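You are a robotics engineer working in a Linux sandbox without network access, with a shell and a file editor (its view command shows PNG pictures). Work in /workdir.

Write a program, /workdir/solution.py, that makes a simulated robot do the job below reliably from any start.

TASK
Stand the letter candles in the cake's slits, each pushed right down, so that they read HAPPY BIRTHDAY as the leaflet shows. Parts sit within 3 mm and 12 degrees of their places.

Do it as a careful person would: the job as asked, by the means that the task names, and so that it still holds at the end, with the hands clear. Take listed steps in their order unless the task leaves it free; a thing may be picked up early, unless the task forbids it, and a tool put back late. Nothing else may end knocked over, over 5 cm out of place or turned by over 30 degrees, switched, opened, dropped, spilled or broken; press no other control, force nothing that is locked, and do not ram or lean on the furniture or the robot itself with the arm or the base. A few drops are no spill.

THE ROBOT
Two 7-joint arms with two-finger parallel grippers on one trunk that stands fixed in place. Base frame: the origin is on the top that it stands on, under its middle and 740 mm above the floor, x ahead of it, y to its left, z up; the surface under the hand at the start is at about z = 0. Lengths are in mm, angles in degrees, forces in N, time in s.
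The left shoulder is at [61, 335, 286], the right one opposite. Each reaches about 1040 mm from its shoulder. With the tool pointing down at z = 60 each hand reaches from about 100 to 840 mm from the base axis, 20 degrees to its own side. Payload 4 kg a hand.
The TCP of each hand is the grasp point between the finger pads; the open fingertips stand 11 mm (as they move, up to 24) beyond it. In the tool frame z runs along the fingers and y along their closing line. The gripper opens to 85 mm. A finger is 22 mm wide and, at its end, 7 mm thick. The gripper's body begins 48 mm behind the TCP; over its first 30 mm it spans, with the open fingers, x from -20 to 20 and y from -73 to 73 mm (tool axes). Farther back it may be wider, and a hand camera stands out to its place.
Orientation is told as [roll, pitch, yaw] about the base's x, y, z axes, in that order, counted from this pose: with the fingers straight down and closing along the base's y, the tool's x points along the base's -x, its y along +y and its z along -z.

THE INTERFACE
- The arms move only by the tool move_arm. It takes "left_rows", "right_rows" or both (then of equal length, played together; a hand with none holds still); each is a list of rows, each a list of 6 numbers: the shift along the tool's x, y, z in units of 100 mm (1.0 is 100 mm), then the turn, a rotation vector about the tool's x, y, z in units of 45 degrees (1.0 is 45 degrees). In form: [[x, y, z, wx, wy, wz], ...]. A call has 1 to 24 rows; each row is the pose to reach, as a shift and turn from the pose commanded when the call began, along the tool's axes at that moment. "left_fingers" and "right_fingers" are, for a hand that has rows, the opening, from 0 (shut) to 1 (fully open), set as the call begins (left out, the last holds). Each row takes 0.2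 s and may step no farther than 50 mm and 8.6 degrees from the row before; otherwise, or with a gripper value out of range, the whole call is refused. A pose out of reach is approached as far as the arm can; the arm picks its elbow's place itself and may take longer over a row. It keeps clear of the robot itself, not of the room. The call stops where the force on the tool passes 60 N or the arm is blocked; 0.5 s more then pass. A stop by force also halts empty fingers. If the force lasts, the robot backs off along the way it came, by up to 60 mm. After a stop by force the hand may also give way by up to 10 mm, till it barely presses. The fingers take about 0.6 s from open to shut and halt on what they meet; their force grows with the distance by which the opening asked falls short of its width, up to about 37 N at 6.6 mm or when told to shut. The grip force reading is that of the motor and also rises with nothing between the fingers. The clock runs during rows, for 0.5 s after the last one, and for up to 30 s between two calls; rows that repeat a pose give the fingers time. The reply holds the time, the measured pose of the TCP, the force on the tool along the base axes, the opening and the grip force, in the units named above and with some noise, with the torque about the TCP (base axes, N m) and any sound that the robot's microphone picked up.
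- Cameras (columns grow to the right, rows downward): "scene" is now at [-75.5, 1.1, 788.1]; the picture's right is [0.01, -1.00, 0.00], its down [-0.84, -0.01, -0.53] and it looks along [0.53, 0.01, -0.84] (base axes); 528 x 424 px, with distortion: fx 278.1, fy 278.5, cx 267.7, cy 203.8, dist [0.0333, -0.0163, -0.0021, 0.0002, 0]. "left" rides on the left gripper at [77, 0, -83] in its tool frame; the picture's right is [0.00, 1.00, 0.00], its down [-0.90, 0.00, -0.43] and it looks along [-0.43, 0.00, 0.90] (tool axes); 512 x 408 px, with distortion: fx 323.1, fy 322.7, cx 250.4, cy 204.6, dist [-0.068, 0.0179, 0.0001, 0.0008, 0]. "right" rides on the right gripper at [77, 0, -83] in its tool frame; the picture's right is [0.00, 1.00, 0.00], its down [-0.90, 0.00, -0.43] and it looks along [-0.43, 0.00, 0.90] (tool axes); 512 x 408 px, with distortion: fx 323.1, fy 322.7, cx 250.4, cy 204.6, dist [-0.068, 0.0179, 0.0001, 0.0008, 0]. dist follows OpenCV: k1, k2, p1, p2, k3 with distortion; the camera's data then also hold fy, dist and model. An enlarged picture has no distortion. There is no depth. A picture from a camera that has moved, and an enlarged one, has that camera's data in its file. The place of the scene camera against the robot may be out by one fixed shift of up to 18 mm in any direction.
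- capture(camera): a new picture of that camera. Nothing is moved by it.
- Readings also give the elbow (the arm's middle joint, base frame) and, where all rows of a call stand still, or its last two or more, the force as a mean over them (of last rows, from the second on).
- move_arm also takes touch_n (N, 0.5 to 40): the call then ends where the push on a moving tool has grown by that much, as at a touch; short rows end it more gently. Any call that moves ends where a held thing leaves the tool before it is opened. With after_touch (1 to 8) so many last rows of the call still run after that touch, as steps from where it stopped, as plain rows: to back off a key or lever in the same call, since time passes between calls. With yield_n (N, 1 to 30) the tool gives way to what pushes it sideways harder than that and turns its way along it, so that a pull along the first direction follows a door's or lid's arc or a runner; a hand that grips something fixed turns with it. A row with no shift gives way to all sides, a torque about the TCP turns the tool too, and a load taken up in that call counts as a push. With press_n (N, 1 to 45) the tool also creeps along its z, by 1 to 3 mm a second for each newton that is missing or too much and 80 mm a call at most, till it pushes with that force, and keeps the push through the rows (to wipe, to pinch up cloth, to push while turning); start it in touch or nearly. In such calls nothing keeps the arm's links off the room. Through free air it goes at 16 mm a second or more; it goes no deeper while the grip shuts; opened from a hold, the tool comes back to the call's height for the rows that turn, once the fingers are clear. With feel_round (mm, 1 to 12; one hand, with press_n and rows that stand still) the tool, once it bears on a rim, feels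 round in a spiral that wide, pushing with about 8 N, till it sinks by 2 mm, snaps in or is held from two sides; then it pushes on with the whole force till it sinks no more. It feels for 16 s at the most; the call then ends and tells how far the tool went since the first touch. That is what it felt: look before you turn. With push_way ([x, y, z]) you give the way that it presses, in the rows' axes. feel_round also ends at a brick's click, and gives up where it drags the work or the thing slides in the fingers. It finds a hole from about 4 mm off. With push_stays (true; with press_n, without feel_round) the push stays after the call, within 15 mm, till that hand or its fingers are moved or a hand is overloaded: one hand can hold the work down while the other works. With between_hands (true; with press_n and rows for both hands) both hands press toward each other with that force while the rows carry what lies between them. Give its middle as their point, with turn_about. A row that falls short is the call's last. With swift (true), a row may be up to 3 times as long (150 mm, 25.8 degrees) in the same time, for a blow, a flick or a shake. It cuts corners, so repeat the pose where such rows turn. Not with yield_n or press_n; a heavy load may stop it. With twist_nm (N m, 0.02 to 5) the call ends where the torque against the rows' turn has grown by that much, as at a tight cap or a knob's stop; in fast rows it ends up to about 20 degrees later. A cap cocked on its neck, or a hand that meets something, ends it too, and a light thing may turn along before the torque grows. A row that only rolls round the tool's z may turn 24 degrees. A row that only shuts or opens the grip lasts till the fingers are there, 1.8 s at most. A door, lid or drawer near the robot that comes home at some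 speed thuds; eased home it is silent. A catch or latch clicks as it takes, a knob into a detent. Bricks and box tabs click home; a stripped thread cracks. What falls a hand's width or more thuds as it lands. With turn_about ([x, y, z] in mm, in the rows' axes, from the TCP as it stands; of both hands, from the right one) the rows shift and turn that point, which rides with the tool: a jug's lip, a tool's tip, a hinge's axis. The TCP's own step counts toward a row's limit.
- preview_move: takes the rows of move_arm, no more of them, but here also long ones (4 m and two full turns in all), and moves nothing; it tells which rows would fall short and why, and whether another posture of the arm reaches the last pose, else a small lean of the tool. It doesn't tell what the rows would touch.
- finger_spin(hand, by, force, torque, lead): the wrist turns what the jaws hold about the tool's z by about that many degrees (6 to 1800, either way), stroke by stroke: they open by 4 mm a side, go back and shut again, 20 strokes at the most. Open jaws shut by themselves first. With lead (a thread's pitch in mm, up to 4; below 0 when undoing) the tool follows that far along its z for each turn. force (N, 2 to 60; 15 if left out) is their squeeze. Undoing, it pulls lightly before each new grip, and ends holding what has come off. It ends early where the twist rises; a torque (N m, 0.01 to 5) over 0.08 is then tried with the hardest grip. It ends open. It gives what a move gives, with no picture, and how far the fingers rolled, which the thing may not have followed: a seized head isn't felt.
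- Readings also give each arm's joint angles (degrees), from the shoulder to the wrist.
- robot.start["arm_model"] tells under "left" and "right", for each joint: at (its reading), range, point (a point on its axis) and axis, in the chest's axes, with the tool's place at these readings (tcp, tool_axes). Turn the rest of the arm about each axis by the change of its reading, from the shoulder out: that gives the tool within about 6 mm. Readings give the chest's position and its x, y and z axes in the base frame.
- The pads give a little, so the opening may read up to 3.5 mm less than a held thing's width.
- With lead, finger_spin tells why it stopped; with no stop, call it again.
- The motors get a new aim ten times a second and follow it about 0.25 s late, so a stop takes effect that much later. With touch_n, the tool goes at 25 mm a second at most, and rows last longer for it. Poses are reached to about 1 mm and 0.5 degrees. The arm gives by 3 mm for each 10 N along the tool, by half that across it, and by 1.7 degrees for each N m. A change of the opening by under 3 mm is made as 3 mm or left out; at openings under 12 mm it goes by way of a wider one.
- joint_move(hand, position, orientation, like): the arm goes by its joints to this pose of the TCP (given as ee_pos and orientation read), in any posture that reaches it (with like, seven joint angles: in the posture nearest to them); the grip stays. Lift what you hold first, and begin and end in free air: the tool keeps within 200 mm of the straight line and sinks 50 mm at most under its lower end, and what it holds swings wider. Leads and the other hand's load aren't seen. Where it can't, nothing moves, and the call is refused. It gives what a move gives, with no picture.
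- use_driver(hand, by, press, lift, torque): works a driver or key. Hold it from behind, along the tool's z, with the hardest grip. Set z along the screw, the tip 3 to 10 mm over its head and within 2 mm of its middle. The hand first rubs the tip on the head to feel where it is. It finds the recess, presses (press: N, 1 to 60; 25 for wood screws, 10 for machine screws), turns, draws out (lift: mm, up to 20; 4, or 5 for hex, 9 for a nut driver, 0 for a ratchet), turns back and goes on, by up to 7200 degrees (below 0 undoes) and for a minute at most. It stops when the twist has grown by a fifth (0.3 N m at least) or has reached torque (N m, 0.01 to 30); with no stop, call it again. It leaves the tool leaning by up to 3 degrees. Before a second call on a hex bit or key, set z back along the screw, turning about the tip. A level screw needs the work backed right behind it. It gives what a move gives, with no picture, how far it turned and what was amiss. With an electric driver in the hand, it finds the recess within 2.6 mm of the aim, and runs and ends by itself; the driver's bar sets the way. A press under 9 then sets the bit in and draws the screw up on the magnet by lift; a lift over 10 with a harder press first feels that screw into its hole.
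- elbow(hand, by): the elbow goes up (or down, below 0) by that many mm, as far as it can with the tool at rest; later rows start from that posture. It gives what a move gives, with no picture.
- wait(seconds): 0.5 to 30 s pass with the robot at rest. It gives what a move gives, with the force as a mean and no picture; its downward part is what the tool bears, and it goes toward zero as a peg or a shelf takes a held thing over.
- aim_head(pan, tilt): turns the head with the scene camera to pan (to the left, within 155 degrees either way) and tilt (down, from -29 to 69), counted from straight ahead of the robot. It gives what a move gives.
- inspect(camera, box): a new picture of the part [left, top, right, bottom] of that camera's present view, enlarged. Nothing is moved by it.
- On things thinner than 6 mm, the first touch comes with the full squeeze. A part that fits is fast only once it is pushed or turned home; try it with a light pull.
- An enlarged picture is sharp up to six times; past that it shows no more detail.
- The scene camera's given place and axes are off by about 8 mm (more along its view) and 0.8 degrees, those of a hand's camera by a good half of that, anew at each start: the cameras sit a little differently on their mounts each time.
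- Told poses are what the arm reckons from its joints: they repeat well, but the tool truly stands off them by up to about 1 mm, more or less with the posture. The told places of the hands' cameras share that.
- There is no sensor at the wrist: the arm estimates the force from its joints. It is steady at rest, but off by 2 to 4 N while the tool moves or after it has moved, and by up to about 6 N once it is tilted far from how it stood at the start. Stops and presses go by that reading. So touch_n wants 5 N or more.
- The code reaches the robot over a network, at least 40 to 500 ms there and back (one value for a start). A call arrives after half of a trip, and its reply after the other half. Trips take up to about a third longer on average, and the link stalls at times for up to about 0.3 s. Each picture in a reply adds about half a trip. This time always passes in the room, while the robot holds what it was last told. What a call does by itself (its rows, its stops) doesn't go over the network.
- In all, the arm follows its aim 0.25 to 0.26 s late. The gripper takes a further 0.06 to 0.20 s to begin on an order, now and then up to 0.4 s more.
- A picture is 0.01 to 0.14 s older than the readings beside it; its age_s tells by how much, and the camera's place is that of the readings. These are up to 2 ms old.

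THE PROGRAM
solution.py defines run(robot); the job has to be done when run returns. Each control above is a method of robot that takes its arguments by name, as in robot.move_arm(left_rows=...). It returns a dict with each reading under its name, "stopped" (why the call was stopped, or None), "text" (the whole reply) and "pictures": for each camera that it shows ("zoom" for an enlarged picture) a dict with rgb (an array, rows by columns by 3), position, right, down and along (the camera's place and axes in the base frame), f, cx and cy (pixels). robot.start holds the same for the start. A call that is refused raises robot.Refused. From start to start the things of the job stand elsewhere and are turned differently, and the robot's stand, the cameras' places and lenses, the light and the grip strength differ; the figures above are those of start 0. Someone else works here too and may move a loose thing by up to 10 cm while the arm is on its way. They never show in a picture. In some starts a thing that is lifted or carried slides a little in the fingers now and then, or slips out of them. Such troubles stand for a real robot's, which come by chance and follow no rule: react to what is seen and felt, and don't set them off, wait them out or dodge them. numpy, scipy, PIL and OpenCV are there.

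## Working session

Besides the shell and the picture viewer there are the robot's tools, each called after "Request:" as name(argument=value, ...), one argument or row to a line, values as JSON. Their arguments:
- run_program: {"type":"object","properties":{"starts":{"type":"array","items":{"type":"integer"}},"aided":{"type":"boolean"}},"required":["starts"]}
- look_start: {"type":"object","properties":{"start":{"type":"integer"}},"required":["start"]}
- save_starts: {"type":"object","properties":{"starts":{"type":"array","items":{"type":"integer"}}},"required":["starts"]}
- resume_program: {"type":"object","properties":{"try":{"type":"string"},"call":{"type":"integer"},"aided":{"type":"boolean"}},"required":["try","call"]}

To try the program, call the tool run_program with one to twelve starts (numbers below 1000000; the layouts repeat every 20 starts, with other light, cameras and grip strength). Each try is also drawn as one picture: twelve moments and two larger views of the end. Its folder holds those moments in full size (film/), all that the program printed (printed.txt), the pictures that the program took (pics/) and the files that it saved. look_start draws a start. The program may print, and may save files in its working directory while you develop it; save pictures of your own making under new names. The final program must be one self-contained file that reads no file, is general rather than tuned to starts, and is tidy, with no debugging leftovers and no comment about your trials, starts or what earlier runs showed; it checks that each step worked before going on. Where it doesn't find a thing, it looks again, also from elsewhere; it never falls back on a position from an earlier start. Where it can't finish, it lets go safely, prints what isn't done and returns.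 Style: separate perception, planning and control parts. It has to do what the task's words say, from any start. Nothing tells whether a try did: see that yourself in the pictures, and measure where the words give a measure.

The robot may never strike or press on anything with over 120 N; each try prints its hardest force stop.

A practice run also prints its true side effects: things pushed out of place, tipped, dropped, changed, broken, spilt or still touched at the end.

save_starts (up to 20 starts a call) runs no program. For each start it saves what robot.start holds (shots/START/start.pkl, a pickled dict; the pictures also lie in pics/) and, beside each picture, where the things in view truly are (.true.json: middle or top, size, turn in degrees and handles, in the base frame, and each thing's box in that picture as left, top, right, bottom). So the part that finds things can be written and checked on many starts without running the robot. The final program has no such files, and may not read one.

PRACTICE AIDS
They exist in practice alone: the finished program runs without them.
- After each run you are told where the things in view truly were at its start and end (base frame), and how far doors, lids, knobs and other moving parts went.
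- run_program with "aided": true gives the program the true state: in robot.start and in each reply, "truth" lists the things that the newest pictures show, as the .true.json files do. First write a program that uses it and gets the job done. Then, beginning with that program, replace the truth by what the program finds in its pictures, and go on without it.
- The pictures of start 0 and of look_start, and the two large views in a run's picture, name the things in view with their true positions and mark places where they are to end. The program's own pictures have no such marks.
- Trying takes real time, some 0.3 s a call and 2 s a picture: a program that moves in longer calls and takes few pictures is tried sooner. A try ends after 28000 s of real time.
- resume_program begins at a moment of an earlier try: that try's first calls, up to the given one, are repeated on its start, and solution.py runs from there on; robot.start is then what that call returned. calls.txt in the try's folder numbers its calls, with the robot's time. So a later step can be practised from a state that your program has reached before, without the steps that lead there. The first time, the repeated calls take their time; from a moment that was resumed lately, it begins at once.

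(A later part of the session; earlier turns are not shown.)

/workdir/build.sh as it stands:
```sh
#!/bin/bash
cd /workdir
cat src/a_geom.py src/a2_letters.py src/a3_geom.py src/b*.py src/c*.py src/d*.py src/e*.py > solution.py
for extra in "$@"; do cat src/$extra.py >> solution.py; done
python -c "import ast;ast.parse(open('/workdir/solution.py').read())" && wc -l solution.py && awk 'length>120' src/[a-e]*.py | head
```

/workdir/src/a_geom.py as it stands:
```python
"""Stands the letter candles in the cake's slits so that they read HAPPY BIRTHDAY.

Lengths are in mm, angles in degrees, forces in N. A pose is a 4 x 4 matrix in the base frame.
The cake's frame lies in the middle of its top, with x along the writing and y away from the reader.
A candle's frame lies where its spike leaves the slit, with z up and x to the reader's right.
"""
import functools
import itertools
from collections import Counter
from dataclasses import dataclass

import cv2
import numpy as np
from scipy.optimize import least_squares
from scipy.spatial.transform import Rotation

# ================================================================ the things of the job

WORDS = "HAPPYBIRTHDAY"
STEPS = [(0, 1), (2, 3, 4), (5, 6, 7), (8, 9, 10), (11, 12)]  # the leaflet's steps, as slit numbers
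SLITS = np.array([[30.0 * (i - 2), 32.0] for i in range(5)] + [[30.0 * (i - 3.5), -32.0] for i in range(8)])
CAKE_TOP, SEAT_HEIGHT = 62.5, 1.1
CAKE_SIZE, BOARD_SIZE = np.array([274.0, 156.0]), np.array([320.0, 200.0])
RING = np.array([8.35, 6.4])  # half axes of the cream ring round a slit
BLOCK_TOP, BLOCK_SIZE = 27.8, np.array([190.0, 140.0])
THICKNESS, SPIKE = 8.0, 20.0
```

```bash
cd /workdir && ./build.sh z_dev && grep -n "PRINT\|fit_in_slit" runs/012_start111/log.txt | head -30
```

```text
1190 solution.py
74:   @70 fit_in_slit H q=0.95 h=-0.2
95:   @90 fit_in_slit A q=0.95 h=0.0
118:   @112 fit_in_slit P q=0.95 h=-0.2
140:   @133 fit_in_slit Y q=0.93 h=-0.2
164:   @156 fit_in_slit P q=0.76 h=10.8
165:PRINT Looking again: the P doesn't look seated.
200:   @185 fit_in_slit I q=0.94 h=-0.0
221:   @205 fit_in_slit R q=0.95 h=0.2
242:   @225 fit_in_slit B q=0.88 h=0.2
264:   @246 fit_in_slit D q=0.92 h=0.5
285:   @266 fit_in_slit H q=0.90 h=-0.8
310:   @290 fit_in_slit T q=0.84 h=0.2
334:   @313 fit_in_slit A q=0.97 h=-0.8
355:   @333 fit_in_slit Y q=0.91 h=0.7
373:PRINT All candles are seated: HAPPY BIRTHDAY.
```

Request:
run_program(
  starts=[215,216,218,219,200,201,202,203],
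)

```text
start 215: the program ran to its end; ended at 575 s after 335 calls; force stops 0; side effects: none; picture: runs/013_start215/film.png
truly, at the start (base frame, mm): birthday cake middle [262.0, -21.0, 34.0], turned -91.0 degrees; red letter candle middle [283.0, 360.0, 34.0], turned -84.0 degrees; yellow letter candle middle [287.0, 316.0, 34.0], turned -84.0 degrees; pink letter candle middle [292.0, 272.0, 34.0], turned -84.0 degrees; green letter candle middle [296.0, 229.0, 34.0], turned -84.0 degrees; red letter candle middle [203.0, 352.0, 34.0], turned -84.0 degrees; blue letter candle middle [208.0, 308.0, 34.0], turned -84.0 degrees; orange letter candle middle [212.0, 264.0, 34.0], turned -84.0 degrees; yellow letter candle middle [250.0, -260.0, 34.0], turned -86.0 degrees; white letter candle middle [254.0, -304.0, 34.0], turned -86.0 degrees; purple letter candle middle [257.0, -348.0, 34.0], turned -86.0 degrees; orange letter candle middle [260.0, -392.0, 34.0], turned -86.0 degrees; teal letter candle middle [171.0, -266.0, 34.0], turned -86.0 degrees; green letter candle middle [174.0, -310.0, 34.0], turned -86.0 degrees; icing leaflet middle [537.0, -253.0, 133.0], turned -90.0 degrees; candle leaflet middle [517.0, 267.0, 133.0], turned -93.0 degrees
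truly, at the end (base frame, mm): birthday cake middle [262.0, -21.0, 34.0], turned -91.0 degrees; red letter candle middle [295.0, 38.0, 70.0], turned -91.0 degrees; yellow letter candle middle [293.0, -21.0, 70.0], turned -91.0 degrees; pink letter candle middle [231.0, 24.0, 70.0], turned -92.0 degrees; green letter candle middle [292.0, -81.0, 70.0], turned -91.0 degrees; red letter candle middle [229.0, -36.0, 70.0], turned -91.0 degrees; blue letter candle middle [232.0, 84.0, 70.0], turned -91.0 degrees; orange letter candle middle [294.0, 8.0, 70.0], turned -91.0 degrees; yellow letter candle middle [293.0, -51.0, 70.0], turned -91.0 degrees; white letter candle middle [229.0, -65.0, 70.0], turned -91.0 degrees; purple letter candle middle [231.0, 55.0, 70.0], turned -91.0 degrees; orange letter candle middle [228.0, -95.0, 70.0], turned -91.0 degrees; teal letter candle middle [230.0, -5.0, 70.0], turned -91.0 degrees; green letter candle middle [227.0, -125.0, 70.0], turned -92.0 degrees; teal t-shirt middle [329.0, -655.0, 35.0], its own corners (two of the hem, then the upper outer ends) [[410.0, -660.0, 2.0], [334.0, -678.0, 1.0], [313.0, -557.0, 1.0], [390.0, -728.0, 3.0]], the middle of its top edge [237.0, -603.0, 2.0], 17% lying open; red tea towel middle [267.0, 496.0, 23.0], its own corners [[150.0, 566.0, 35.0], [175.0, 414.0, 53.0], [369.0, 424.0, 39.0], [386.0, 561.0, 16.0]], 21% lying open
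335 All candles are seated: HAPPY BIRTHDAY.

start 216: the program ran to its end; ended at 434 s after 331 calls; force stops 0; side effects: none; picture: runs/013_start216/film.png
truly, at the start (base frame, mm): birthday cake middle [393.0, 14.0, 34.0], turned -91.0 degrees; red letter candle middle [370.0, 386.0, 34.0], turned -84.0 degrees; yellow letter candle middle [375.0, 342.0, 34.0], turned -84.0 degrees; pink letter candle middle [380.0, 298.0, 34.0], turned -84.0 degrees; green letter candle middle [385.0, 255.0, 34.0], turned -84.0 degrees; red letter candle middle [291.0, 377.0, 34.0], turned -84.0 degrees; blue letter candle middle [296.0, 333.0, 34.0], turned -84.0 degrees; orange letter candle middle [301.0, 290.0, 34.0], turned -84.0 degrees; yellow letter candle middle [362.0, -205.0, 34.0], turned -73.0 degrees; white letter candle middle [375.0, -248.0, 34.0], turned -73.0 degrees; purple letter candle middle [388.0, -290.0, 34.0], turned -73.0 degrees; orange letter candle middle [400.0, -332.0, 34.0], turned -73.0 degrees; teal letter candle middle [286.0, -229.0, 34.0], turned -73.0 degrees; green letter candle middle [298.0, -271.0, 34.0], turned -73.0 degrees; candle leaflet middle [627.0, 238.0, 133.0], turned -89.0 degrees; icing leaflet middle [637.0, -203.0, 133.0], turned -90.0 degrees
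truly, at the end (base frame, mm): birthday cake middle [393.0, 13.0, 34.0], turned -91.0 degrees; red letter candle middle [426.0, 73.0, 70.0], turned -91.0 degrees; yellow letter candle middle [425.0, 13.0, 70.0], turned -91.0 degrees; pink letter candle middle [362.0, 59.0, 70.0], turned -91.0 degrees; green letter candle middle [423.0, -47.0, 70.0], turned -91.0 degrees; red letter candle middle [361.0, -1.0, 70.0], turned -91.0 degrees; blue letter candle middle [363.0, 119.0, 70.0], turned -91.0 degrees; orange letter candle middle [425.0, 43.0, 70.0], turned -91.0 degrees; yellow letter candle middle [424.0, -17.0, 70.0], turned -91.0 degrees; white letter candle middle [360.0, -31.0, 70.0], turned -91.0 degrees; purple letter candle middle [362.0, 89.0, 70.0], turned -91.0 degrees; orange letter candle middle [360.0, -61.0, 70.0], turned -91.0 degrees; teal letter candle middle [361.0, 29.0, 70.0], turned -91.0 degrees; green letter candle middle [359.0, -91.0, 70.0], turned -91.0 degrees; red tea towel middle [367.0, 546.0, 23.0], its own corners [[250.0, 616.0, 35.0], [275.0, 464.0, 53.0], [469.0, 474.0, 39.0], [486.0, 611.0, 16.0]], 21% lying open; blue washing tub middle [368.0, 542.0, 33.0], turned -90.0 degrees
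331 All candles are seated: HAPPY BIRTHDAY.

start 218: the program ran to its end; ended at 606 s after 323 calls; force stops 0; side effects: none; picture: runs/013_start218/film.png
truly, at the start (base frame, mm): birthday cake middle [289.0, -93.0, 34.0], turned -178.0 degrees; red letter candle middle [369.0, 239.0, 34.0], turned -88.0 degrees; yellow letter candle middle [370.0, 195.0, 34.0], turned -88.0 degrees; pink letter candle middle [371.0, 150.0, 34.0], turned -88.0 degrees; green letter candle middle [372.0, 107.0, 34.0], turned -88.0 degrees; red letter candle middle [289.0, 236.0, 34.0], turned -88.0 degrees; blue letter candle middle [290.0, 192.0, 34.0], turned -88.0 degrees; orange letter candle middle [291.0, 148.0, 34.0], turned -88.0 degrees; yellow letter candle middle [369.0, -355.0, 34.0], turned -88.0 degrees; white letter candle middle [370.0, -399.0, 34.0], turned -88.0 degrees; purple letter candle middle [372.0, -443.0, 34.0], turned -88.0 degrees; orange letter candle middle [374.0, -487.0, 34.0], turned -88.0 degrees; teal letter candle middle [289.0, -358.0, 34.0], turned -88.0 degrees; green letter candle middle [290.0, -402.0, 34.0], turned -88.0 degrees; candle leaflet middle [624.0, 95.0, 133.0], turned -92.0 degrees; icing leaflet middle [637.0, -353.0, 133.0], turned -90.0 degrees
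truly, at the end (base frame, mm): birthday cake middle [289.0, -93.0, 34.0], turned -178.0 degrees; red letter candle middle [349.0, -123.0, 70.0], turned -178.0 degrees; yellow letter candle middle [290.0, -125.0, 70.0], turned -178.0 degrees; pink letter candle middle [332.0, -60.0, 70.0], turned -178.0 degrees; green letter candle middle [230.0, -127.0, 70.0], turned -178.0 degrees; red letter candle middle [272.0, -61.0, 70.0], turned -178.0 degrees; blue letter candle middle [393.0, -57.0, 70.0], turned -178.0 degrees; orange letter candle middle [320.0, -124.0, 70.0], turned -178.0 degrees; yellow letter candle middle [260.0, -126.0, 70.0], turned -178.0 degrees; white letter candle middle [243.0, -63.0, 70.0], turned -178.0 degrees; purple letter candle middle [363.0, -58.0, 70.0], turned -178.0 degrees; orange letter candle middle [213.0, -64.0, 70.0], turned -178.0 degrees; teal letter candle middle [303.0, -60.0, 70.0], turned -178.0 degrees; green letter candle middle [183.0, -64.0, 70.0], turned -178.0 degrees; teal t-shirt middle [430.0, -755.0, 35.0], its own corners (two of the hem, then the upper outer ends) [[510.0, -759.0, 2.0], [434.0, -778.0, 1.0], [413.0, -656.0, 1.0], [490.0, -828.0, 3.0]], the middle of its top edge [337.0, -702.0, 2.0], 17% lying open; walnut candle block middle [330.0, -422.0, 14.0], turned -88.0 degrees
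323 All candles are seated: HAPPY BIRTHDAY.

start 219: the program ran to its end; ended at 553 s after 327 calls; force stops 0; side effects: none; picture: runs/013_start219/film.png
truly, at the start (base frame, mm): birthday cake middle [264.0, -100.0, 34.0], turned -91.0 degrees; red letter candle middle [282.0, 241.0, 34.0], turned -97.0 degrees; yellow letter candle middle [277.0, 198.0, 34.0], turned -97.0 degrees; pink letter candle middle [271.0, 153.0, 34.0], turned -97.0 degrees; green letter candle middle [266.0, 110.0, 34.0], turned -97.0 degrees; red letter candle middle [202.0, 251.0, 34.0], turned -97.0 degrees; blue letter candle middle [197.0, 207.0, 34.0], turned -97.0 degrees; orange letter candle middle [192.0, 163.0, 34.0], turned -97.0 degrees; yellow letter candle middle [270.0, -348.0, 34.0], turned -96.0 degrees; white letter candle middle [266.0, -392.0, 34.0], turned -96.0 degrees; purple letter candle middle [262.0, -436.0, 34.0], turned -96.0 degrees; orange letter candle middle [258.0, -480.0, 34.0], turned -96.0 degrees; teal letter candle middle [191.0, -341.0, 34.0], turned -96.0 degrees; green letter candle middle [187.0, -385.0, 34.0], turned -96.0 degrees; candle leaflet middle [510.0, 95.0, 133.0], turned -89.0 degrees; icing leaflet middle [537.0, -353.0, 133.0], turned -90.0 degrees
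truly, at the end (base frame, mm): birthday cake middle [264.0, -100.0, 34.0], turned -91.0 degrees; red letter candle middle [296.0, -40.0, 70.0], turned -91.0 degrees; yellow letter candle middle [296.0, -100.0, 70.0], turned -91.0 degrees; pink letter candle middle [232.0, -55.0, 70.0], turned -91.0 degrees; green letter candle middle [295.0, -160.0, 70.0], turned -91.0 degrees; red letter candle middle [231.0, -114.0, 70.0], turned -91.0 degrees; blue letter candle middle [233.0, 5.0, 70.0], turned -91.0 degrees; orange letter candle middle [231.0, -174.0, 70.0], turned -90.0 degrees; yellow letter candle middle [296.0, -130.0, 70.0], turned -91.0 degrees; white letter candle middle [231.0, -144.0, 70.0], turned -91.0 degrees; purple letter candle middle [232.0, -24.0, 70.0], turned -91.0 degrees; orange letter candle middle [296.0, -70.0, 70.0], turned -91.0 degrees; teal letter candle middle [232.0, -84.0, 70.0], turned -91.0 degrees; green letter candle middle [230.0, -204.0, 70.0], turned -91.0 degrees; teal t-shirt middle [329.0, -755.0, 35.0], its own corners (two of the hem, then the upper outer ends) [[410.0, -760.0, 2.0], [334.0, -778.0, 1.0], [313.0, -657.0, 1.0], [390.0, -828.0, 3.0]], the middle of its top edge [237.0, -703.0, 2.0], 17% lying open; walnut candle block middle [224.0, -410.0, 14.0], turned -96.0 degrees
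327 All candles are seated: HAPPY BIRTHDAY.

start 200: the program ran to its end; ended at 458 s after 333 calls; force stops 0; side effects: none; picture: runs/013_start200/film.png
truly, at the start (base frame, mm): birthday cake middle [407.0, -11.0, 34.0], turned -85.0 degrees; red letter candle middle [387.0, 341.0, 34.0], turned -92.0 degrees; yellow letter candle middle [386.0, 297.0, 34.0], turned -92.0 degrees; pink letter candle middle [384.0, 253.0, 34.0], turned -92.0 degrees; green letter candle middle [383.0, 209.0, 34.0], turned -92.0 degrees; red letter candle middle [307.0, 343.0, 34.0], turned -92.0 degrees; blue letter candle middle [306.0, 299.0, 34.0], turned -92.0 degrees; orange letter candle middle [304.0, 256.0, 34.0], turned -92.0 degrees; yellow letter candle middle [393.0, -268.0, 34.0], turned -102.0 degrees; white letter candle middle [384.0, -312.0, 34.0], turned -102.0 degrees; purple letter candle middle [375.0, -355.0, 34.0], turned -102.0 degrees; orange letter candle middle [366.0, -398.0, 34.0], turned -102.0 degrees; teal letter candle middle [315.0, -252.0, 34.0], turned -102.0 degrees; green letter candle middle [306.0, -295.0, 34.0], turned -102.0 degrees; icing leaflet middle [637.0, -253.0, 133.0], turned -90.0 degrees; walnut candle block middle [341.0, -325.0, 14.0], turned -102.0 degrees
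truly, at the end (base frame, mm): birthday cake middle [407.0, -11.0, 34.0], turned -85.0 degrees; red letter candle middle [433.0, 51.0, 70.0], turned -85.0 degrees; yellow letter candle middle [439.0, -8.0, 70.0], turned -85.0 degrees; pink letter candle middle [371.0, 30.0, 70.0], turned -85.0 degrees; green letter candle middle [444.0, -68.0, 70.0], turned -85.0 degrees; red letter candle middle [377.0, -29.0, 70.0], turned -85.0 degrees; blue letter candle middle [366.0, 91.0, 70.0], turned -85.0 degrees; orange letter candle middle [382.0, -89.0, 70.0], turned -84.0 degrees; yellow letter candle middle [441.0, -38.0, 70.0], turned -85.0 degrees; white letter candle middle [379.0, -59.0, 70.0], turned -85.0 degrees; purple letter candle middle [368.0, 61.0, 70.0], turned -85.0 degrees; orange letter candle middle [436.0, 22.0, 70.0], turned -85.0 degrees; teal letter candle middle [374.0, 1.0, 70.0], turned -85.0 degrees; green letter candle middle [384.0, -119.0, 70.0], turned -85.0 degrees; red tea towel middle [367.0, 496.0, 23.0], its own corners [[250.0, 566.0, 35.0], [275.0, 414.0, 53.0], [469.0, 424.0, 39.0], [486.0, 561.0, 16.0]], 21% lying open; teal t-shirt middle [429.0, -655.0, 35.0], its own corners (two of the hem, then the upper outer ends) [[510.0, -659.0, 2.0], [434.0, -678.0, 1.0], [413.0, -556.0, 1.0], [490.0, -728.0, 3.0]], the middle of its top edge [337.0, -602.0, 2.0], 17% lying open
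333 All candles are seated: HAPPY BIRTHDAY.

start 201: the program ran to its end; ended at 1017 s after 615 calls; force stops 0; side effects: none; picture: runs/013_start201/film.png
truly, at the start (base frame, mm): birthday cake middle [314.0, 20.0, 34.0], turned -179.0 degrees; red letter candle middle [385.0, 373.0, 34.0], turned -101.0 degrees; yellow letter candle middle [376.0, 329.0, 34.0], turned -101.0 degrees; pink letter candle middle [368.0, 286.0, 34.0], turned -101.0 degrees; green letter candle middle [360.0, 243.0, 34.0], turned -101.0 degrees; red letter candle middle [306.0, 387.0, 34.0], turned -101.0 degrees; blue letter candle middle [298.0, 344.0, 34.0], turned -101.0 degrees; orange letter candle middle [290.0, 301.0, 34.0], turned -101.0 degrees; yellow letter candle middle [363.0, -219.0, 34.0], turned -90.0 degrees; white letter candle middle [363.0, -264.0, 34.0], turned -90.0 degrees; purple letter candle middle [363.0, -308.0, 34.0], turned -90.0 degrees; orange letter candle middle [363.0, -352.0, 34.0], turned -90.0 degrees; teal letter candle middle [283.0, -219.0, 34.0], turned -90.0 degrees; green letter candle middle [283.0, -263.0, 34.0], turned -90.0 degrees; icing leaflet middle [637.0, -203.0, 133.0], turned -90.0 degrees; beech candle block middle [333.0, 315.0, 14.0], turned -101.0 degrees
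truly, at the end (base frame, mm): birthday cake middle [311.0, 20.0, 33.0], turned -179.0 degrees; red letter candle middle [372.0, -11.0, 68.0], turned -179.0 degrees; yellow letter candle middle [312.0, -12.0, 68.0], turned -179.0 degrees; pink letter candle middle [355.0, 53.0, 68.0], turned -179.0 degrees; green letter candle middle [252.0, -13.0, 68.0], turned -179.0 degrees; red letter candle middle [296.0, 52.0, 68.0], turned -179.0 degrees; blue letter candle middle [415.0, 54.0, 68.0], turned -179.0 degrees; orange letter candle middle [236.0, 51.0, 68.0], turned -179.0 degrees; yellow letter candle middle [282.0, -12.0, 68.0], turned -179.0 degrees; white letter candle middle [265.0, 52.0, 68.0], turned -179.0 degrees; purple letter candle middle [385.0, 54.0, 68.0], turned -179.0 degrees; orange letter candle middle [342.0, -11.0, 68.0], turned -179.0 degrees; teal letter candle middle [326.0, 52.0, 68.0], turned -179.0 degrees; green letter candle middle [206.0, 50.0, 68.0], turned -179.0 degrees; red tea towel middle [367.0, 546.0, 23.0], its own corners [[250.0, 616.0, 35.0], [275.0, 464.0, 53.0], [469.0, 474.0, 39.0], [486.0, 611.0, 16.0]], 21% lying open; blue washing tub middle [368.0, 542.0, 33.0], turned -90.0 degrees
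351 dev: insertion took 10 calls [2.3 0.3 1.3]
379 dev: insertion took 4 calls [-0.5  0.1 10.5]
400 dev: insertion took 4 calls [-0.2  0.2 -0.9]
402 Looking again: the left arm fell short.
432 dev: insertion took 9 calls [ 2.  -0.1  1.5]
453 dev: insertion took 4 calls [-0.2 -0.2  0.1]
480 dev: insertion took 4 calls [-0.8 -0.2  2.2]
507 dev: insertion took 4 calls [ 0.5 -0.1  3. ]
533 dev: insertion took 4 calls [-0.3  0.   4.5]
559 dev: insertion took 4 calls [ 0.3 -0.2  0.6]
580 dev: insertion took 4 calls [-1.1  0.6  7.9]
607 dev: insertion took 4 calls [-1.   0.2  1.7]
609 Looking again: the left arm fell short.
615 All candles are seated: HAPPY BIRTHDAY.

start 202: the program ran to its end; ended at 553 s after 338 calls; force stops 0; side effects: none; picture: runs/013_start202/film.png
truly, at the start (base frame, mm): birthday cake middle [354.0, -64.0, 34.0], turned -99.0 degrees; red letter candle middle [376.0, 292.0, 34.0], turned -94.0 degrees; yellow letter candle middle [373.0, 248.0, 34.0], turned -94.0 degrees; pink letter candle middle [369.0, 203.0, 34.0], turned -94.0 degrees; green letter candle middle [366.0, 160.0, 34.0], turned -94.0 degrees; red letter candle middle [296.0, 298.0, 34.0], turned -94.0 degrees; blue letter candle middle [293.0, 254.0, 34.0], turned -94.0 degrees; orange letter candle middle [290.0, 210.0, 34.0], turned -94.0 degrees; yellow letter candle middle [381.0, -333.0, 34.0], turned -92.0 degrees; white letter candle middle [379.0, -378.0, 34.0], turned -92.0 degrees; purple letter candle middle [378.0, -421.0, 34.0], turned -92.0 degrees; orange letter candle middle [376.0, -465.0, 34.0], turned -92.0 degrees; teal letter candle middle [301.0, -330.0, 34.0], turned -92.0 degrees; green letter candle middle [299.0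, -374.0, 34.0], turned -92.0 degrees; icing leaflet middle [637.0, -303.0, 133.0], turned -90.0 degrees; candle leaflet middle [622.0, 165.0, 133.0], turned -91.0 degrees
truly, at the end (base frame, mm): birthday cake middle [354.0, -65.0, 34.0], turned -99.0 degrees; red letter candle middle [395.0, -10.0, 70.0], turned -99.0 degrees; yellow letter candle middle [385.0, -70.0, 70.0], turned -99.0 degrees; pink letter candle middle [329.0, -15.0, 70.0], turned -99.0 degrees; green letter candle middle [376.0, -129.0, 70.0], turned -99.0 degrees; red letter candle middle [320.0, -74.0, 70.0], turned -99.0 degrees; blue letter candle middle [338.0, 44.0, 70.0], turned -99.0 degrees; orange letter candle middle [390.0, -40.0, 70.0], turned -99.0 degrees; yellow letter candle middle [381.0, -99.0, 70.0], turned -99.0 degrees; white letter candle middle [315.0, -104.0, 70.0], turned -99.0 degrees; purple letter candle middle [334.0, 14.0, 70.0], turned -99.0 degrees; orange letter candle middle [310.0, -134.0, 70.0], turned -99.0 degrees; teal letter candle middle [325.0, -45.0, 70.0], turned -99.0 degrees; green letter candle middle [306.0, -164.0, 70.0], turned -99.0 degrees; teal t-shirt middle [429.0, -705.0, 35.0], its own corners (two of the hem, then the upper outer ends) [[510.0, -709.0, 2.0], [434.0, -728.0, 1.0], [413.0, -606.0, 1.0], [490.0, -778.0, 3.0]], the middle of its top edge [337.0, -652.0, 2.0], 17% lying open; red tea towel middle [367.0, 446.0, 23.0], its own corners [[250.0, 516.0, 35.0], [275.0, 364.0, 53.0], [469.0, 374.0, 39.0], [486.0, 511.0, 16.0]], 21% lying open
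158 Looking again: the P doesn't look seated.
338 All candles are seated: HAPPY BIRTHDAY.

start 203: the program ran to its end; ended at 649 s after 325 calls; force stops 0; side effects: none; picture: runs/013_start203/film.png
truly, at the start (base frame, mm): birthday cake middle [273.0, 23.0, 34.0], turned 73.0 degrees; red letter candle middle [283.0, 393.0, 34.0], turned -89.0 degrees; yellow letter candle middle [283.0, 349.0, 34.0], turned -89.0 degrees; pink letter candle middle [284.0, 304.0, 34.0], turned -89.0 degrees; green letter candle middle [285.0, 261.0, 34.0], turned -89.0 degrees; red letter candle middle [203.0, 391.0, 34.0], turned -89.0 degrees; blue letter candle middle [203.0, 347.0, 34.0], turned -89.0 degrees; orange letter candle middle [204.0, 303.0, 34.0], turned -89.0 degrees; yellow letter candle middle [259.0, -223.0, 34.0], turned -77.0 degrees; white letter candle middle [269.0, -266.0, 34.0], turned -77.0 degrees; purple letter candle middle [280.0, -309.0, 34.0], turned -77.0 degrees; orange letter candle middle [290.0, -352.0, 34.0], turned -77.0 degrees; teal letter candle middle [181.0, -242.0, 34.0], turned -77.0 degrees; green letter candle middle [192.0, -285.0, 34.0], turned -77.0 degrees; candle leaflet middle [534.0, 261.0, 133.0], turned -89.0 degrees; icing leaflet middle [537.0, -203.0, 133.0], turned -90.0 degrees
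truly, at the end (base frame, mm): birthday cake middle [273.0, 23.0, 34.0], turned 73.0 degrees; red letter candle middle [225.0, -25.0, 70.0], turned 73.0 degrees; yellow letter candle middle [251.0, 61.0, 70.0], turned 73.0 degrees; pink letter candle middle [291.0, -28.0, 70.0], turned 73.0 degrees; green letter candle middle [260.0, 90.0, 70.0], turned 73.0 degrees; red letter candle middle [308.0, 28.0, 70.0], turned 73.0 degrees; blue letter candle middle [274.0, -86.0, 70.0], turned 73.0 degrees; orange letter candle middle [326.0, 86.0, 70.0], turned 73.0 degrees; yellow letter candle middle [242.0, 32.0, 70.0], turned 73.0 degrees; white letter candle middle [317.0, 57.0, 70.0], turned 74.0 degrees; purple letter candle middle [282.0, -58.0, 70.0], turned 73.0 degrees; orange letter candle middle [234.0, 4.0, 70.0], turned 73.0 degrees; teal letter candle middle [300.0, -1.0, 70.0], turned 73.0 degrees; green letter candle middle [334.0, 114.0, 70.0], turned 73.0 degrees; teal t-shirt middle [329.0, -605.0, 35.0], its own corners (two of the hem, then the upper outer ends) [[410.0, -609.0, 2.0], [334.0, -628.0, 1.0], [313.0, -507.0, 1.0], [390.0, -678.0, 3.0]], the middle of its top edge [237.0, -552.0, 2.0], 17% lying open; red tea towel middle [267.0, 546.0, 23.0], its own corners [[150.0, 616.0, 35.0], [175.0, 464.0, 53.0], [369.0, 474.0, 39.0], [386.0, 611.0, 16.0]], 21% lying open
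308 REFUSED joint_move it found no way there; nothing moved {'hand': 'left', 'position': [205.58469673252472, 215.5945052238033, 189.99999999999943], 'orientation': [-1.8868815545270547, -22.456705786014282, 171.93912512780307], 'like': [28.37657717995218, 10.428746914439294, 0.0, 125.00050640453168, -6.365262474175384, 66.50166151029111, -16.2695680262474]}
325 All candles are seated: HAPPY BIRTHDAY.
```

```bash
cd /workdir && sed -n 1,150p runs/013_start201/log.txt | cut -c1-220
```

```text
1 move_arm left t=0.9 [370.2, 222.6, 309.4] [0.0, -0.2, 0.0] J[-17, 6, -40, 102, 4, 74, 157] F[1.2, -0.1, 1.3] g=85.2 
2 joint_move left t=4.1 [358.8, 451.5, 267.2] [-0.2, 1.0, 89.8] J[-24, 5, -1, 109, -1, 66, 114] F[1.0, -0.5, 0.8] g=85.2 
3 joint_move left t=7.7 [224.9, 625.0, 229.8] [0.2, 0.3, -179.9] J[-60, 9, 2, 112, -1, 59, 62] F[0.9, 0.8, 1.0] g=85.2 
4 move_arm right t=8.9 [369.9, -141.9, 310.1] [0.0, -0.4, 0.1] J[-3, 11, -41, 96, 8, 75, 140] F[0.4, -0.2, 0.7] g=85.2 
5 joint_move right t=11.7 [358.1, -287.5, 282.3] [-1.4, -0.2, -44.3] J[3, 2, -6, 109, 1, 70, 126] F[-0.8, -0.2, 1.4] g=85.2 
6 joint_move right t=13.8 [358.4, -419.9, 264.7] [-0.6, 0.3, -89.5] J[-10, 4, 7, 111, -1, 66, 108] F[-0.1, 0.2, 1.7] g=85.2 
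7 joint_move right t=17.2 [225.0, -625.2, 230.2] [0.1, 0.1, 179.7] J[-61, 9, 0, 112, 0, 59, 61] F[1.0, 0.1, 1.5] g=85.2 
   @9 find_cake (307.3,27.5,62.2 y-179.1) [24 24 24 24 24 24 24 24 24 24 24 24 24]
   @9 find_cake (307.6,32.5,61.7 y0.7) [4 4 4 4 3 0 2 4 5 4 5 3 0]
10 joint_move left t=22.4 [350.0, 369.6, 230.4] [-0.1, 0.2, 109.8] J[-13, 4, -5, 118, 0, 58, 78] F[1.5, 0.0, 0.5] g=85.2 
11 joint_move left t=25.8 [289.9, 78.5, 230.2] [-0.1, 0.1, 40.0] J[45, 10, -3, 111, 0, 59, 92] F[0.0, 0.6, 0.8] g=85.2 
12 move_arm left t=27.8 [290.0, 78.3, 230.0] [0.0, 0.1, 39.9] J[45, 10, -3, 111, 0, 59, 92] F[-0.2, 0.5, 0.0] g=25.7 
14 joint_move left t=33.5 [332.5, 75.5, 190.0] [0.1, -0.2, 130.0] J[44, 17, 1, 110, 0, 53, 8] F[0.8, 0.2, 0.5] g=25.9 
15 move_arm left t=34.9 [332.5, 75.5, 189.9] [0.1, -0.2, 130.0] J[44, 17, 1, 110, 0, 53, 8] F[0.8, 0.3, 0.4] g=25.9 
17 joint_move left t=37.1 [255.7, 10.6, 179.5] [0.0, -0.3, 130.0] J[56, 18, -2, 111, 1, 52, -9] F[1.4, 1.3, 0.0] g=25.9 
18 move_arm left t=38.5 [256.1, 10.7, 170.2] [0.1, -0.2, 130.0] J[56, 19, -2, 111, 1, 50, -9] F[0.7, 0.5, 0.4] g=25.7 
20 move_arm left t=40.0 [256.1, 11.2, 179.8] [0.1, -0.2, 130.0] J[56, 18, -3, 111, 1, 52, -9] F[0.6, -0.5, 0.5] g=25.9 
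21 joint_move left t=45.2 [291.7, 14.6, 200.0] [0.3, 0.0, -140.3] J[54, 18, 0, 106, 0, 56, -93] F[1.5, 0.4, 0.3] g=25.9 
22 move_arm left t=46.6 [291.7, 14.6, 199.7] [0.2, 0.0, -139.8] J[54, 18, 1, 106, 0, 56, -94] F[0.9, -1.3, 0.4] g=25.9 
   @23 find_cake (315.7,21.8,56.4 y-179.0) [24 24 24 24 24 24 24 24 24 24 24 24 24]
   @23 find_cake (311.9,21.4,57.9 y-179.0) [24 24 24 24 24 23 24 24 24 24 24 24 19]
   @23 find_cake (311.9,21.6,56.8 y-179.1) [24 24 24 24 24  0 20 24 24 24 24 23 20]
   @23 find_cake (311.9,17.3,57.0 y-179.0) [24 24 24 24 24  0 23 24 24 24 24 24 24]
   @23 calibrate [ 2.   0.  -5.9  0.1 -0.5 -0.2] (313.8,19.5,62.5 y-179.0) 0.05
24 joint_move left t=52.3 [350.1, 353.0, 215.9] [0.1, 0.1, -159.7] J[-4, 4, 1, 120, 0, 55, -15] F[1.7, -0.5, -0.1] g=25.9 
25 joint_move left t=57.1 [225.0, 624.8, 230.1] [-0.1, 0.2, -179.7] J[-61, 9, 0, 112, 0, 59, 61] F[1.0, -0.2, -0.2] g=25.9 
26 joint_move right t=60.5 [349.7, -365.0, 234.5] [0.2, -0.1, -110.1] J[-15, 3, -9, 118, 1, 59, 76] F[0.4, 0.5, -0.7] g=85.2 
27 joint_move right t=63.3 [350.2, -183.0, 241.0] [0.2, 0.1, -75.1] J[24, 7, -2, 112, 0, 61, 78] F[1.8, -0.5, 1.0] g=85.2 
28 joint_move right t=65.6 [360.7, 45.3, 230.0] [0.0, -0.3, -39.9] J[51, 27, 0, 86, 1, 67, 88] F[0.9, -1.6, 0.7] g=85.2 
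29 move_arm right t=67.0 [361.2, 45.1, 229.9] [-0.1, 0.0, -39.9] J[51, 27, -1, 86, 0, 68, 89] F[1.0, -1.4, 0.7] g=26.4 
31 joint_move right t=73.4 [262.8, 36.5, 189.8] [-0.2, 0.0, -129.9] J[60, 22, 0, 102, 0, 56, -11] F[0.6, -0.2, 1.7] g=26.4 
32 move_arm right t=74.8 [262.8, 36.5, 189.8] [-0.2, 0.0, -129.9] J[60, 22, 0, 102, 0, 56, -11] F[0.6, 0.0, 1.4] g=26.4 
34 joint_move right t=77.0 [339.2, -28.0, 180.2] [-0.3, 0.0, -129.9] J[48, 22, 1, 104, -1, 54, 4] F[0.7, -1.1, 1.3] g=26.4 
35 move_arm right t=78.4 [339.1, -28.0, 169.6] [-0.2, 0.0, -129.9] J[48, 23, 1, 105, -1, 52, 4] F[-0.1, 0.2, 1.4] g=26.4 
37 move_arm right t=79.8 [339.1, -28.2, 180.2] [-0.2, 0.1, -129.9] J[48, 22, 1, 104, -1, 54, 4] F[0.4, -0.7, 1.2] g=26.4 
38 joint_move right t=85.8 [298.5, 32.1, 199.6] [-0.1, 0.2, 140.1] J[58, 23, 1, 98, 0, 58, -96] F[0.7, -0.1, 0.5] g=26.4 
39 move_arm right t=87.2 [298.5, 32.1, 199.6] [-0.1, 0.2, 140.1] J[58, 23, 1, 98, 0, 58, -96] F[1.0, -0.1, 0.2] g=26.4 
   @40 find_cake (318.0,23.2,72.5 y-178.7) [24 24 24 24 24 24 24 24 24 24 24 24  0]
   @40 find_cake (317.5,17.5,73.4 y-178.6) [24 24 24 24 24  0 23 24 24 24 24 24 24]
   @40 find_cake (317.5,17.0,72.6 y-178.7) [24 24 24 24 24  0 17 24 24 24 24 24 24]
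   @40 find_cake (311.2,17.4,73.1 y-178.7) [24 24 24 24 24 24 24 24 24 24 24 24  0]
   @40 calibrate [-3.6 -3.9  9.2  0.3 -0.2  0.1] (314.5,20.4,62.5 y-178.8) 0.09
41 joint_move right t=90.8 [349.7, -166.9, 214.0] [-0.3, 0.2, 150.0] J[31, 10, 3, 115, -1, 55, -58] F[0.5, -0.3, 1.3] g=26.4 
42 joint_move right t=94.0 [350.3, -344.6, 218.2] [-0.1, 0.0, 159.8] J[0, 4, 3, 120, 0, 56, -16] F[1.2, 1.8, 0.8] g=26.4 
43 joint_move right t=98.8 [224.4, -625.0, 229.5] [-0.2, 0.1, 179.8] J[-60, 9, 1, 112, 0, 59, 61] F[1.0, -0.5, 1.7] g=26.4 
   @45 find_cake (307.3,27.5,62.2 y-179.1) [24 24 24 24 24 24 24 24 24 24 24 24 24]
   @45 find_cake (307.6,32.5,61.5 y0.7) [5 4 4 3 3 0 2 4 5 5 5 3 0]
   @45 calibrate [ 3.3 -1.3  4.9  0.4  0.3 -0.4] (314.5,20.4,62.5 y-178.8) 0.03
   @47 find_cake (314.5,20.4,62.6 y-178.8) [24 24 24 24 24 24 24 24 24 24 24 24 24]
   @47 find_cake (314.1,25.5,63.1 y1.1) [4 4 4 5 4 0 2 4 4 4 4 3 0]
   @48 find_blocks (328.3,313.0,27.8 y-100.0) (319.8,-280.5,27.8 y-88.0)
   @49 find_standing P0.97(376.0,330.2,27.8 y-100.0) A0.95(288.7,301.1,27.8 y-100.0) R0.92(367.4,286.8,27.8 y-100.0) H0.90(383.3,372.9,27.8 y-100.0) Y0.90(359.7,243.4,27.8 y-100.0) H0.90(304.6,387.9,27.8 y-100.0) B0.88(2
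   @50 find_standing P0.96(364.0,-219.1,27.8 y-88.0) Y0.95(283.9,-263.1,27.8 y-88.0) I0.95(364.1,-307.0,27.8 y-88.0) T0.94(284.0,-219.1,27.8 y-88.0) A0.90(364.9,-351.1,27.8 y-88.0) D0.82(364.1,-263.2,27.8 y-88.0)
   @50 plan_move ===== 1 A right side 1 lean -0
51 joint_move right t=114.2 [365.0, -351.2, 180.3] [0.1, 0.0, 92.0] J[-5, 10, -1, 122, 0, 48, -84] F[1.0, -0.9, 0.8] g=26.4 
   @52 fit_standing A q=0.95 (363.3,-351.0,27.8 y-89.5) moved [-0.1 -1.7 -1.5]
53 move_arm right t=116.3 [362.8, -351.6, 97.7] [-0.1, 0.0, 90.7] J[-5, 20, 0, 130, 0, 30, -85] F[0.8, 0.4, 1.4] g=26.4 
   @54 fit_standing A q=0.94 (363.0,-351.3,27.8 y-89.0) moved [ 0.2 -0.3  0.5]
55 move_arm right t=119.1 [363.3, -351.4, 59.8] [-0.1, 0.0, 90.7] J[-4, 27, 0, 132, 0, 21, -85] F[0.4, 0.8, 1.7] g=26.4 
56 move_arm right t=120.5 [363.3, -351.4, 59.7] [-0.2, 0.0, 90.7] J[-4, 27, 0, 132, 0, 21, -85] F[0.4, 1.5, 1.6] g=7.9 
57 move_arm right t=121.9 [363.2, -351.8, 74.0] [-0.2, 0.0, 90.7] J[-4, 24, 0, 131, 0, 24, -85] F[0.5, 0.3, 0.2] g=7.9 
59 move_arm right t=124.2 [363.8, -351.2, 179.9] [-0.2, 0.0, 90.7] J[-4, 10, 1, 122, 0, 48, -85] F[-0.1, -0.4, 0.4] g=7.9 
60 joint_move right t=130.5 [350.2, -192.7, 189.8] [0.0, 0.2, -134.2] J[24, 11, -1, 119, 0, 50, 21] F[0.7, -1.6, 0.0] g=7.9 
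61 joint_move right t=137.1 [344.8, -10.8, 179.7] [-0.2, -0.1, 1.1] J[46, 24, -3, 101, 2, 55, 131] F[1.2, -0.4, 0.3] g=7.9 
   @62 refine_cake (314.1,20.4,62.5 y-178.8) moved [ 0.4 -0.   0. ] [22 24 24 24 24 17 23 24 24 24 24  7  0]
63 move_arm right t=139.2 [344.5, -11.0, 130.7] [-0.2, -0.1, 1.1] J[47, 28, -2, 105, 1, 47, 132] F[0.6, -0.8, 0.4] g=7.9 
   @64 refine_cake (314.2,20.3,62.5 y-178.7) moved [-0.1  0.1  0. ] [ 0 23 24 24 15 11 18 24 24 24 24  0  0]
   @65 measure_slide A [ 0.  0. -0.] 
66 move_arm right t=141.5 [345.1, -11.1, 121.5] [0.3, -0.1, 1.5] J[46, 29, -2, 106, 1, 45, 132] F[0.1, 0.9, 0.4] g=7.9 
67 move_arm right t=146.0 [344.8, -11.3, 95.8] [0.3, -0.1, 1.5] J[46, 32, -2, 108, 2, 40, 132] F[0.4, -1.1, 7.5] g=7.9 
   lowered to [-0.   0.1  0.3 -0.3  0.1  0.2] fingers 0.2 0.25
68 move_arm right t=147.2 [344.7, -11.2, 93.4] [-0.1, 0.0, 1.2] J[46, 32, -2, 107, 2, 40, 131] F[1.1, 0.1, 0.1] g=22.3 
69 move_arm right t=148.7 [345.2, -11.3, 131.8] [0.0, -0.1, 1.2] J[46, 28, -3, 105, 2, 47, 131] F[1.1, 0.4, -0.1] g=22.3 
   @70 fit_in_slit A q=0.95 h=0.0
   @70 plan_move ===== 0 H left side 1 lean -0
71 move_arm right t=150.1 [344.9, -11.7, 180.1] [0.0, -0.2, 1.2] J[47, 24, -2, 101, 1, 55, 132] F[1.2, -1.1, 0.2] g=22.3 
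72 joint_move right t=152.3 [349.8, -207.9, 199.2] [0.1, -0.4, -43.9] J[23, 9, 0, 119, 0, 52, 113] F[1.4, 0.9, 1.4] g=22.3 
73 joint_move right t=154.6 [349.5, -373.8, 207.4] [0.1, 0.1, -89.4] J[-9, 6, 0, 121, 0, 53, 100] F[1.3, 0.6, -0.6] g=22.3 
74 joint_move right t=158.0 [225.0, -624.8, 230.0] [0.0, 0.1, -180.0] J[-61, 9, 1, 112, 0, 59, 61] F[0.1, -1.3, 0.5] g=22.3 
75 joint_move left t=161.4 [383.5, 373.0, 180.0] [0.2, 0.2, 80.0] J[-9, 13, -2, 119, 0, 49, 108] F[1.5, -0.2, 0.5] g=25.9 
   @76 fit_standing H q=0.93 (384.4,372.5,27.8 y-100.5) moved [ 0.3  1.2 -0.5]
77 move_arm left t=163.6 [384.3, 372.7, 97.7] [0.0, -0.2, 79.5] J[-8, 22, 0, 126, 0, 32, 108] F[0.6, 0.1, 1.0] g=25.9 
   @78 fit_standing H q=0.92 (384.6,372.5,27.8 y-101.0) moved [-0.   0.1 -0.5]
79 move_arm left t=166.4 [384.4, 372.4, 59.8] [0.0, -0.2, 79.0] J[-8, 28, 0, 128, 1, 24, 108] F[0.6, -0.2, 1.6] g=25.9 
80 move_arm left t=167.8 [384.3, 372.5, 59.9] [0.0, -0.2, 79.0] J[-8, 28, 0, 128, 1, 24, 108] F[0.7, -0.2, 1.3] g=7.9 
81 move_arm left t=169.4 [384.3, 372.3, 73.9] [0.0, -0.2, 79.0] J[-8, 26, 0, 127, 1, 27, 108] F[1.9, 0.1, 0.6] g=7.9 
83 move_arm left t=171.7 [384.4, 372.5, 179.7] [0.0, -0.2, 79.0] J[-9, 12, -2, 119, 1, 49, 108] F[1.0, 0.0, -0.1] g=7.9 
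84 joint_move left t=174.2 [364.8, 194.8, 189.6] [-0.2, -0.2, 40.2] J[23, 12, -1, 117, 0, 51, 116] F[1.3, -0.2, 0.7] g=7.9 
85 joint_move left t=176.3 [374.7, -10.3, 179.9] [-0.1, -0.5, 1.3] J[48, 28, 2, 95, -1, 57, 132] F[1.3, -0.1, 1.0] g=7.9 
   @86 refine_cake (313.8,19.2,62.5 y-179.0) moved [ 0.3  1.2 -0.3] [24  9 24 24  0 24 24 24 24 24 13  0  0]
87 move_arm left t=178.3 [374.1, -11.4, 130.4] [-0.2, 0.0, 0.9] J[48, 32, 1, 98, -1, 50, 132] F[0.6, 0.9, 1.1] g=7.9 
   @88 refine_cake (313.7,19.3,62.5 y-179.0) moved [ 0.2 -0.1  0. ] [22 10 24 21  0 24 24 24 24 24  5  0  0]
   @89 measure_slide H [-0.2 -0.   0.1] 
90 move_arm left t=180.7 [373.8, -12.0, 121.8] [0.0, -0.3, 0.9] J[48, 33, 1, 99, 0, 48, 132] F[0.8, -0.4, 0.9] g=7.9 
91 move_arm left t=185.0 [374.5, -11.7, 95.9] [0.0, -0.3, 0.9] J[48, 35, 2, 100, -1, 44, 133] F[0.4, -0.3, 7.1] g=7.9 
   lowered to [-0.4  0.   0.2  0.   0.1 -0.1] fingers 0.08 -0.2
92 move_arm left t=186.2 [374.0, -12.2, 93.9] [0.2, -0.2, 0.9] J[49, 36, 2, 100, -1, 44, 133] F[1.6, 0.0, 0.0] g=22.3 
93 move_arm left t=187.6 [374.4, -11.6, 132.4] [0.1, -0.2, 0.9] J[48, 32, 1, 98, 0, 50, 132] F[1.6, 0.4, 1.2] g=22.3 
   @94 fit_in_slit H q=0.93 h=0.3
   @94 plan_move ===== 4 Y left side 1 lean -0
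95 move_arm left t=189.3 [374.1, -11.8, 180.1] [0.0, -0.2, 0.9] J[48, 28, 0, 94, 0, 58, 132] F[0.7, -0.7, 0.2] g=22.3 
96 joint_move left t=191.6 [355.6, 125.0, 189.8] [-0.3, -0.2, 40.7] J[36, 15, 2, 113, 0, 52, 105] F[1.1, -0.8, 1.0] g=22.3 
97 joint_move left t=193.7 [360.0, 243.7, 180.1] [0.0, 0.2, 80.2] J[14, 11, -2, 121, 0, 48, 84] F[1.8, -1.3, 1.2] g=22.3 
   @98 fit_standing Y q=0.94 (359.6,242.6,27.8 y-101.0) moved [ 0.8  0.  -1. ]
99 move_arm left t=195.8 [358.8, 243.0, 97.6] [-0.1, 0.0, 79.0] J[14, 21, -2, 128, 1, 30, 84] F[1.1, 0.5, 0.4] g=26.4 
   @100 fit_standing Y q=0.92 (359.6,242.8,27.8 y-100.5) moved [-0.1  0.   0.5]
101 move_arm left t=198.6 [359.3, 242.4, 60.4] [-0.1, 0.0, 79.6] J[15, 27, -2, 130, 2, 22, 82] F[1.3, 0.1, 2.0] g=26.4 
102 move_arm left t=200.0 [359.4, 242.4, 60.0] [-0.1, 0.0, 79.6] J[15, 27, -2, 130, 2, 22, 82] F[0.8, 0.7, 0.5] g=7.9 
103 move_arm left t=201.4 [359.3, 242.6, 73.8] [-0.1, 0.0, 79.6] J[15, 25, -2, 130, 2, 25, 82] F[0.1, 1.0, -0.1] g=7.9 
105 move_arm left t=203.7 [359.6, 243.0, 180.0] [-0.1, 0.0, 79.6] J[13, 11, -4, 121, 1, 48, 83] F[0.8, 0.0, 0.4] g=7.9 
106 joint_move left t=206.6 [253.7, -14.0, 180.4] [-0.1, 0.0, 0.9] J[58, 20, -3, 107, 1, 52, 118] F[0.4, -0.2, 0.4] g=7.9 
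   @107 refine_cake (313.7,19.1,62.5 y-179.0) moved [0.1 0.  0. ] [ 2  0  0 21 24  0  3 24 24 24 24 24 24]
108 move_arm left t=208.7 [254.1, -13.8, 130.6] [0.0, 0.0, 1.0] J[58, 25, -3, 111, 2, 44, 117] F[0.1, 0.1, 0.3] g=7.9 
   @109 refine_cake (313.8,19.4,62.5 y-179.1) moved [-0.1 -0.2 -0. ] [11  7  0  0 23  0  0  0 10 24 24 24 24]
   @110 measure_slide Y [-0.2 -0.   0.1] 
111 move_arm left t=211.0 [254.2, -14.2, 122.1] [0.0, 0.0, 1.0] J[58, 26, -3, 112, 2, 42, 116] F[1.7, 0.8, 0.7] g=7.9 
112 move_arm left t=215.4 [253.8, -13.7, 95.6] [-0.1, -0.1, 1.1] J[59, 29, -2, 114, 2, 37, 117] F[2.5, 1.1, 7.6] g=7.9 
   lowered to [ 0.1  0.1 -0.2  0.1  0.1  0.2] fingers 0.12 0.05
113 move_arm left t=217.2 [253.6, -13.6, 95.5] [0.0, 0.0, 1.0] J[59, 29, -2, 114, 2, 38, 117] F[1.5, -0.1, 1.2] g=22.3 
114 move_arm left t=218.6 [253.2, -13.5, 131.5] [0.0, 0.0, 1.0] J[58, 25, -3, 111, 2, 44, 117] F[0.5, 0.0, 0.2] g=22.3 
   @115 fit_in_slit Y q=0.89 h=-0.5
   @115 plan_move ===== 2 P left side 1 lean -0
116 move_arm left t=220.2 [253.2, -13.3, 179.5] [-0.1, -0.1, 1.0] J[58, 20, -4, 108, 2, 52, 117] F[0.8, -0.1, 0.0] g=22.3 
117 joint_move left t=223.8 [375.9, 330.6, 180.0] [0.0, 0.2, 80.0] J[0, 11, 1, 121, 0, 48, 101] F[1.7, -1.3, 1.5] g=22.3 
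   @118 fit_standing P q=0.97 (375.4,329.3,27.8 y-100.5) moved [ 1.  -0.4 -0.5]
119 move_arm left t=226.0 [375.2, 329.7, 97.9] [-0.2, 0.1, 79.4] J[0, 21, 0, 128, 0, 31, 101] F[0.1, -0.2, 1.0] g=26.4 
   @120 fit_standing P q=0.94 (375.5,329.0,27.8 y-100.5) moved [ 0.2  0.1 -0. ]
121 move_arm left t=228.8 [375.6, 328.9, 59.3] [-0.1, 0.1, 79.4] J[0, 28, 0, 130, 0, 22, 101] F[1.4, 1.0, 1.1] g=26.4 
122 move_arm left t=230.0 [375.6, 328.8, 59.5] [-0.1, -0.4, 79.4] J[1, 28, 0, 130, 0, 22, 100] F[1.0, 0.5, 1.9] g=7.9 
123 move_arm left t=231.4 [375.4, 328.7, 73.7] [-0.1, -0.4, 79.4] J[1, 25, 0, 129, 0, 26, 100] F[1.7, -0.1, 1.4] g=7.9 
125 move_arm left t=233.7 [375.8, 329.2, 180.1] [-0.1, -0.4, 79.4] J[0, 11, -1, 121, 1, 48, 100] F[1.7, 0.8, 0.2] g=7.9 
126 joint_move left t=235.9 [355.2, 162.3, 190.2] [-0.2, -0.4, 40.2] J[28, 13, -2, 116, 1, 51, 109] F[1.8, 0.7, -0.2] g=7.9 
127 joint_move left t=238.2 [313.8, -13.2, 180.0] [0.1, -0.3, 1.1] J[54, 24, 0, 102, 0, 55, 125] F[1.3, 1.3, 0.1] g=7.9 
   @128 refine_cake (313.4,19.3,62.5 y-179.1) moved [ 0.3 -0.2 -0. ] [ 0 10 24 24 11 24 24 24 24 24 24 24 13]
129 move_arm left t=240.2 [313.4, -12.4, 130.3] [-0.2, -0.4, 1.1] J[53, 28, -1, 106, 1, 46, 125] F[1.0, -0.4, 1.0] g=7.9 
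   @130 refine_cake (313.3,19.1,62.5 y-179.0) moved [0.1 0.2 0. ] [ 0  0 23 24 10  0 10 24 24 24 24 24  5]
   @131 measure_slide P [ 0.2  0.  -0.1] 
132 move_arm left t=242.5 [313.5, -12.8, 121.6] [-0.2, -0.4, 1.1] J[53, 29, -1, 106, 1, 44, 125] F[1.1, -0.5, 1.2] g=7.9 
133 move_arm left t=247.1 [313.7, -12.8, 95.1] [0.2, -0.4, 0.6] J[54, 32, 0, 108, 0, 41, 126] F[1.1, 0.3, 5.4] g=7.9 
   lowered to [-0.1 -0.2 -0.2 -0.2  0.  -0.3] fingers 0.08 -0.25
134 move_arm left t=248.4 [313.7, -12.7, 94.1] [0.3, -0.4, 0.6] J[54, 32, 0, 108, 0, 40, 126] F[0.7, -0.7, 1.5] g=22.3 
135 move_arm left t=249.8 [313.7, -12.7, 132.0] [0.2, -0.4, 0.6] J[54, 28, 0, 105, 1, 46, 125] F[1.1, 0.6, 1.0] g=22.3 
   @136 fit_in_slit P q=0.94 h=0.8
   @136 plan_move ===== 3 P left side 1 lean -5
137 move_arm left t=251.3 [313.1, -12.4, 179.6] [0.2, -0.4, 0.5] J[53, 24, -1, 102, 1, 54, 125] F[-0.7, -0.8, 0.8] g=22.3 
138 joint_move left t=257.1 [363.4, -207.0, 179.5] [0.0, 4.7, 91.9] J[59, 45, 0, 63, -2, 68, 30] F[0.1, 0.5, 0.5] g=22.3 
   @139 fit_standing P q=0.96 (362.3,-219.9,27.8 y-90.5) moved [ 0.8 -1.8 -2.5]
140 move_arm left t=259.4 [362.6, -219.1, 98.5] [0.2, 5.0, 89.6] J[59, 51, -1, 67, -2, 58, 32] F[-0.7, 0.1, 0.3] g=26.4 
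   @141 fit_standing P q=0.98 (362.5,-220.2,27.8 y-90.0) moved [0.2 0.2 0.5]
142 move_arm left t=262.2 [362.6, -219.5, 60.3] [0.2, 5.0, 90.1] J[59, 54, -2, 69, -2, 54, 31] F[0.3, 0.2, -0.3] g=26.4 
```

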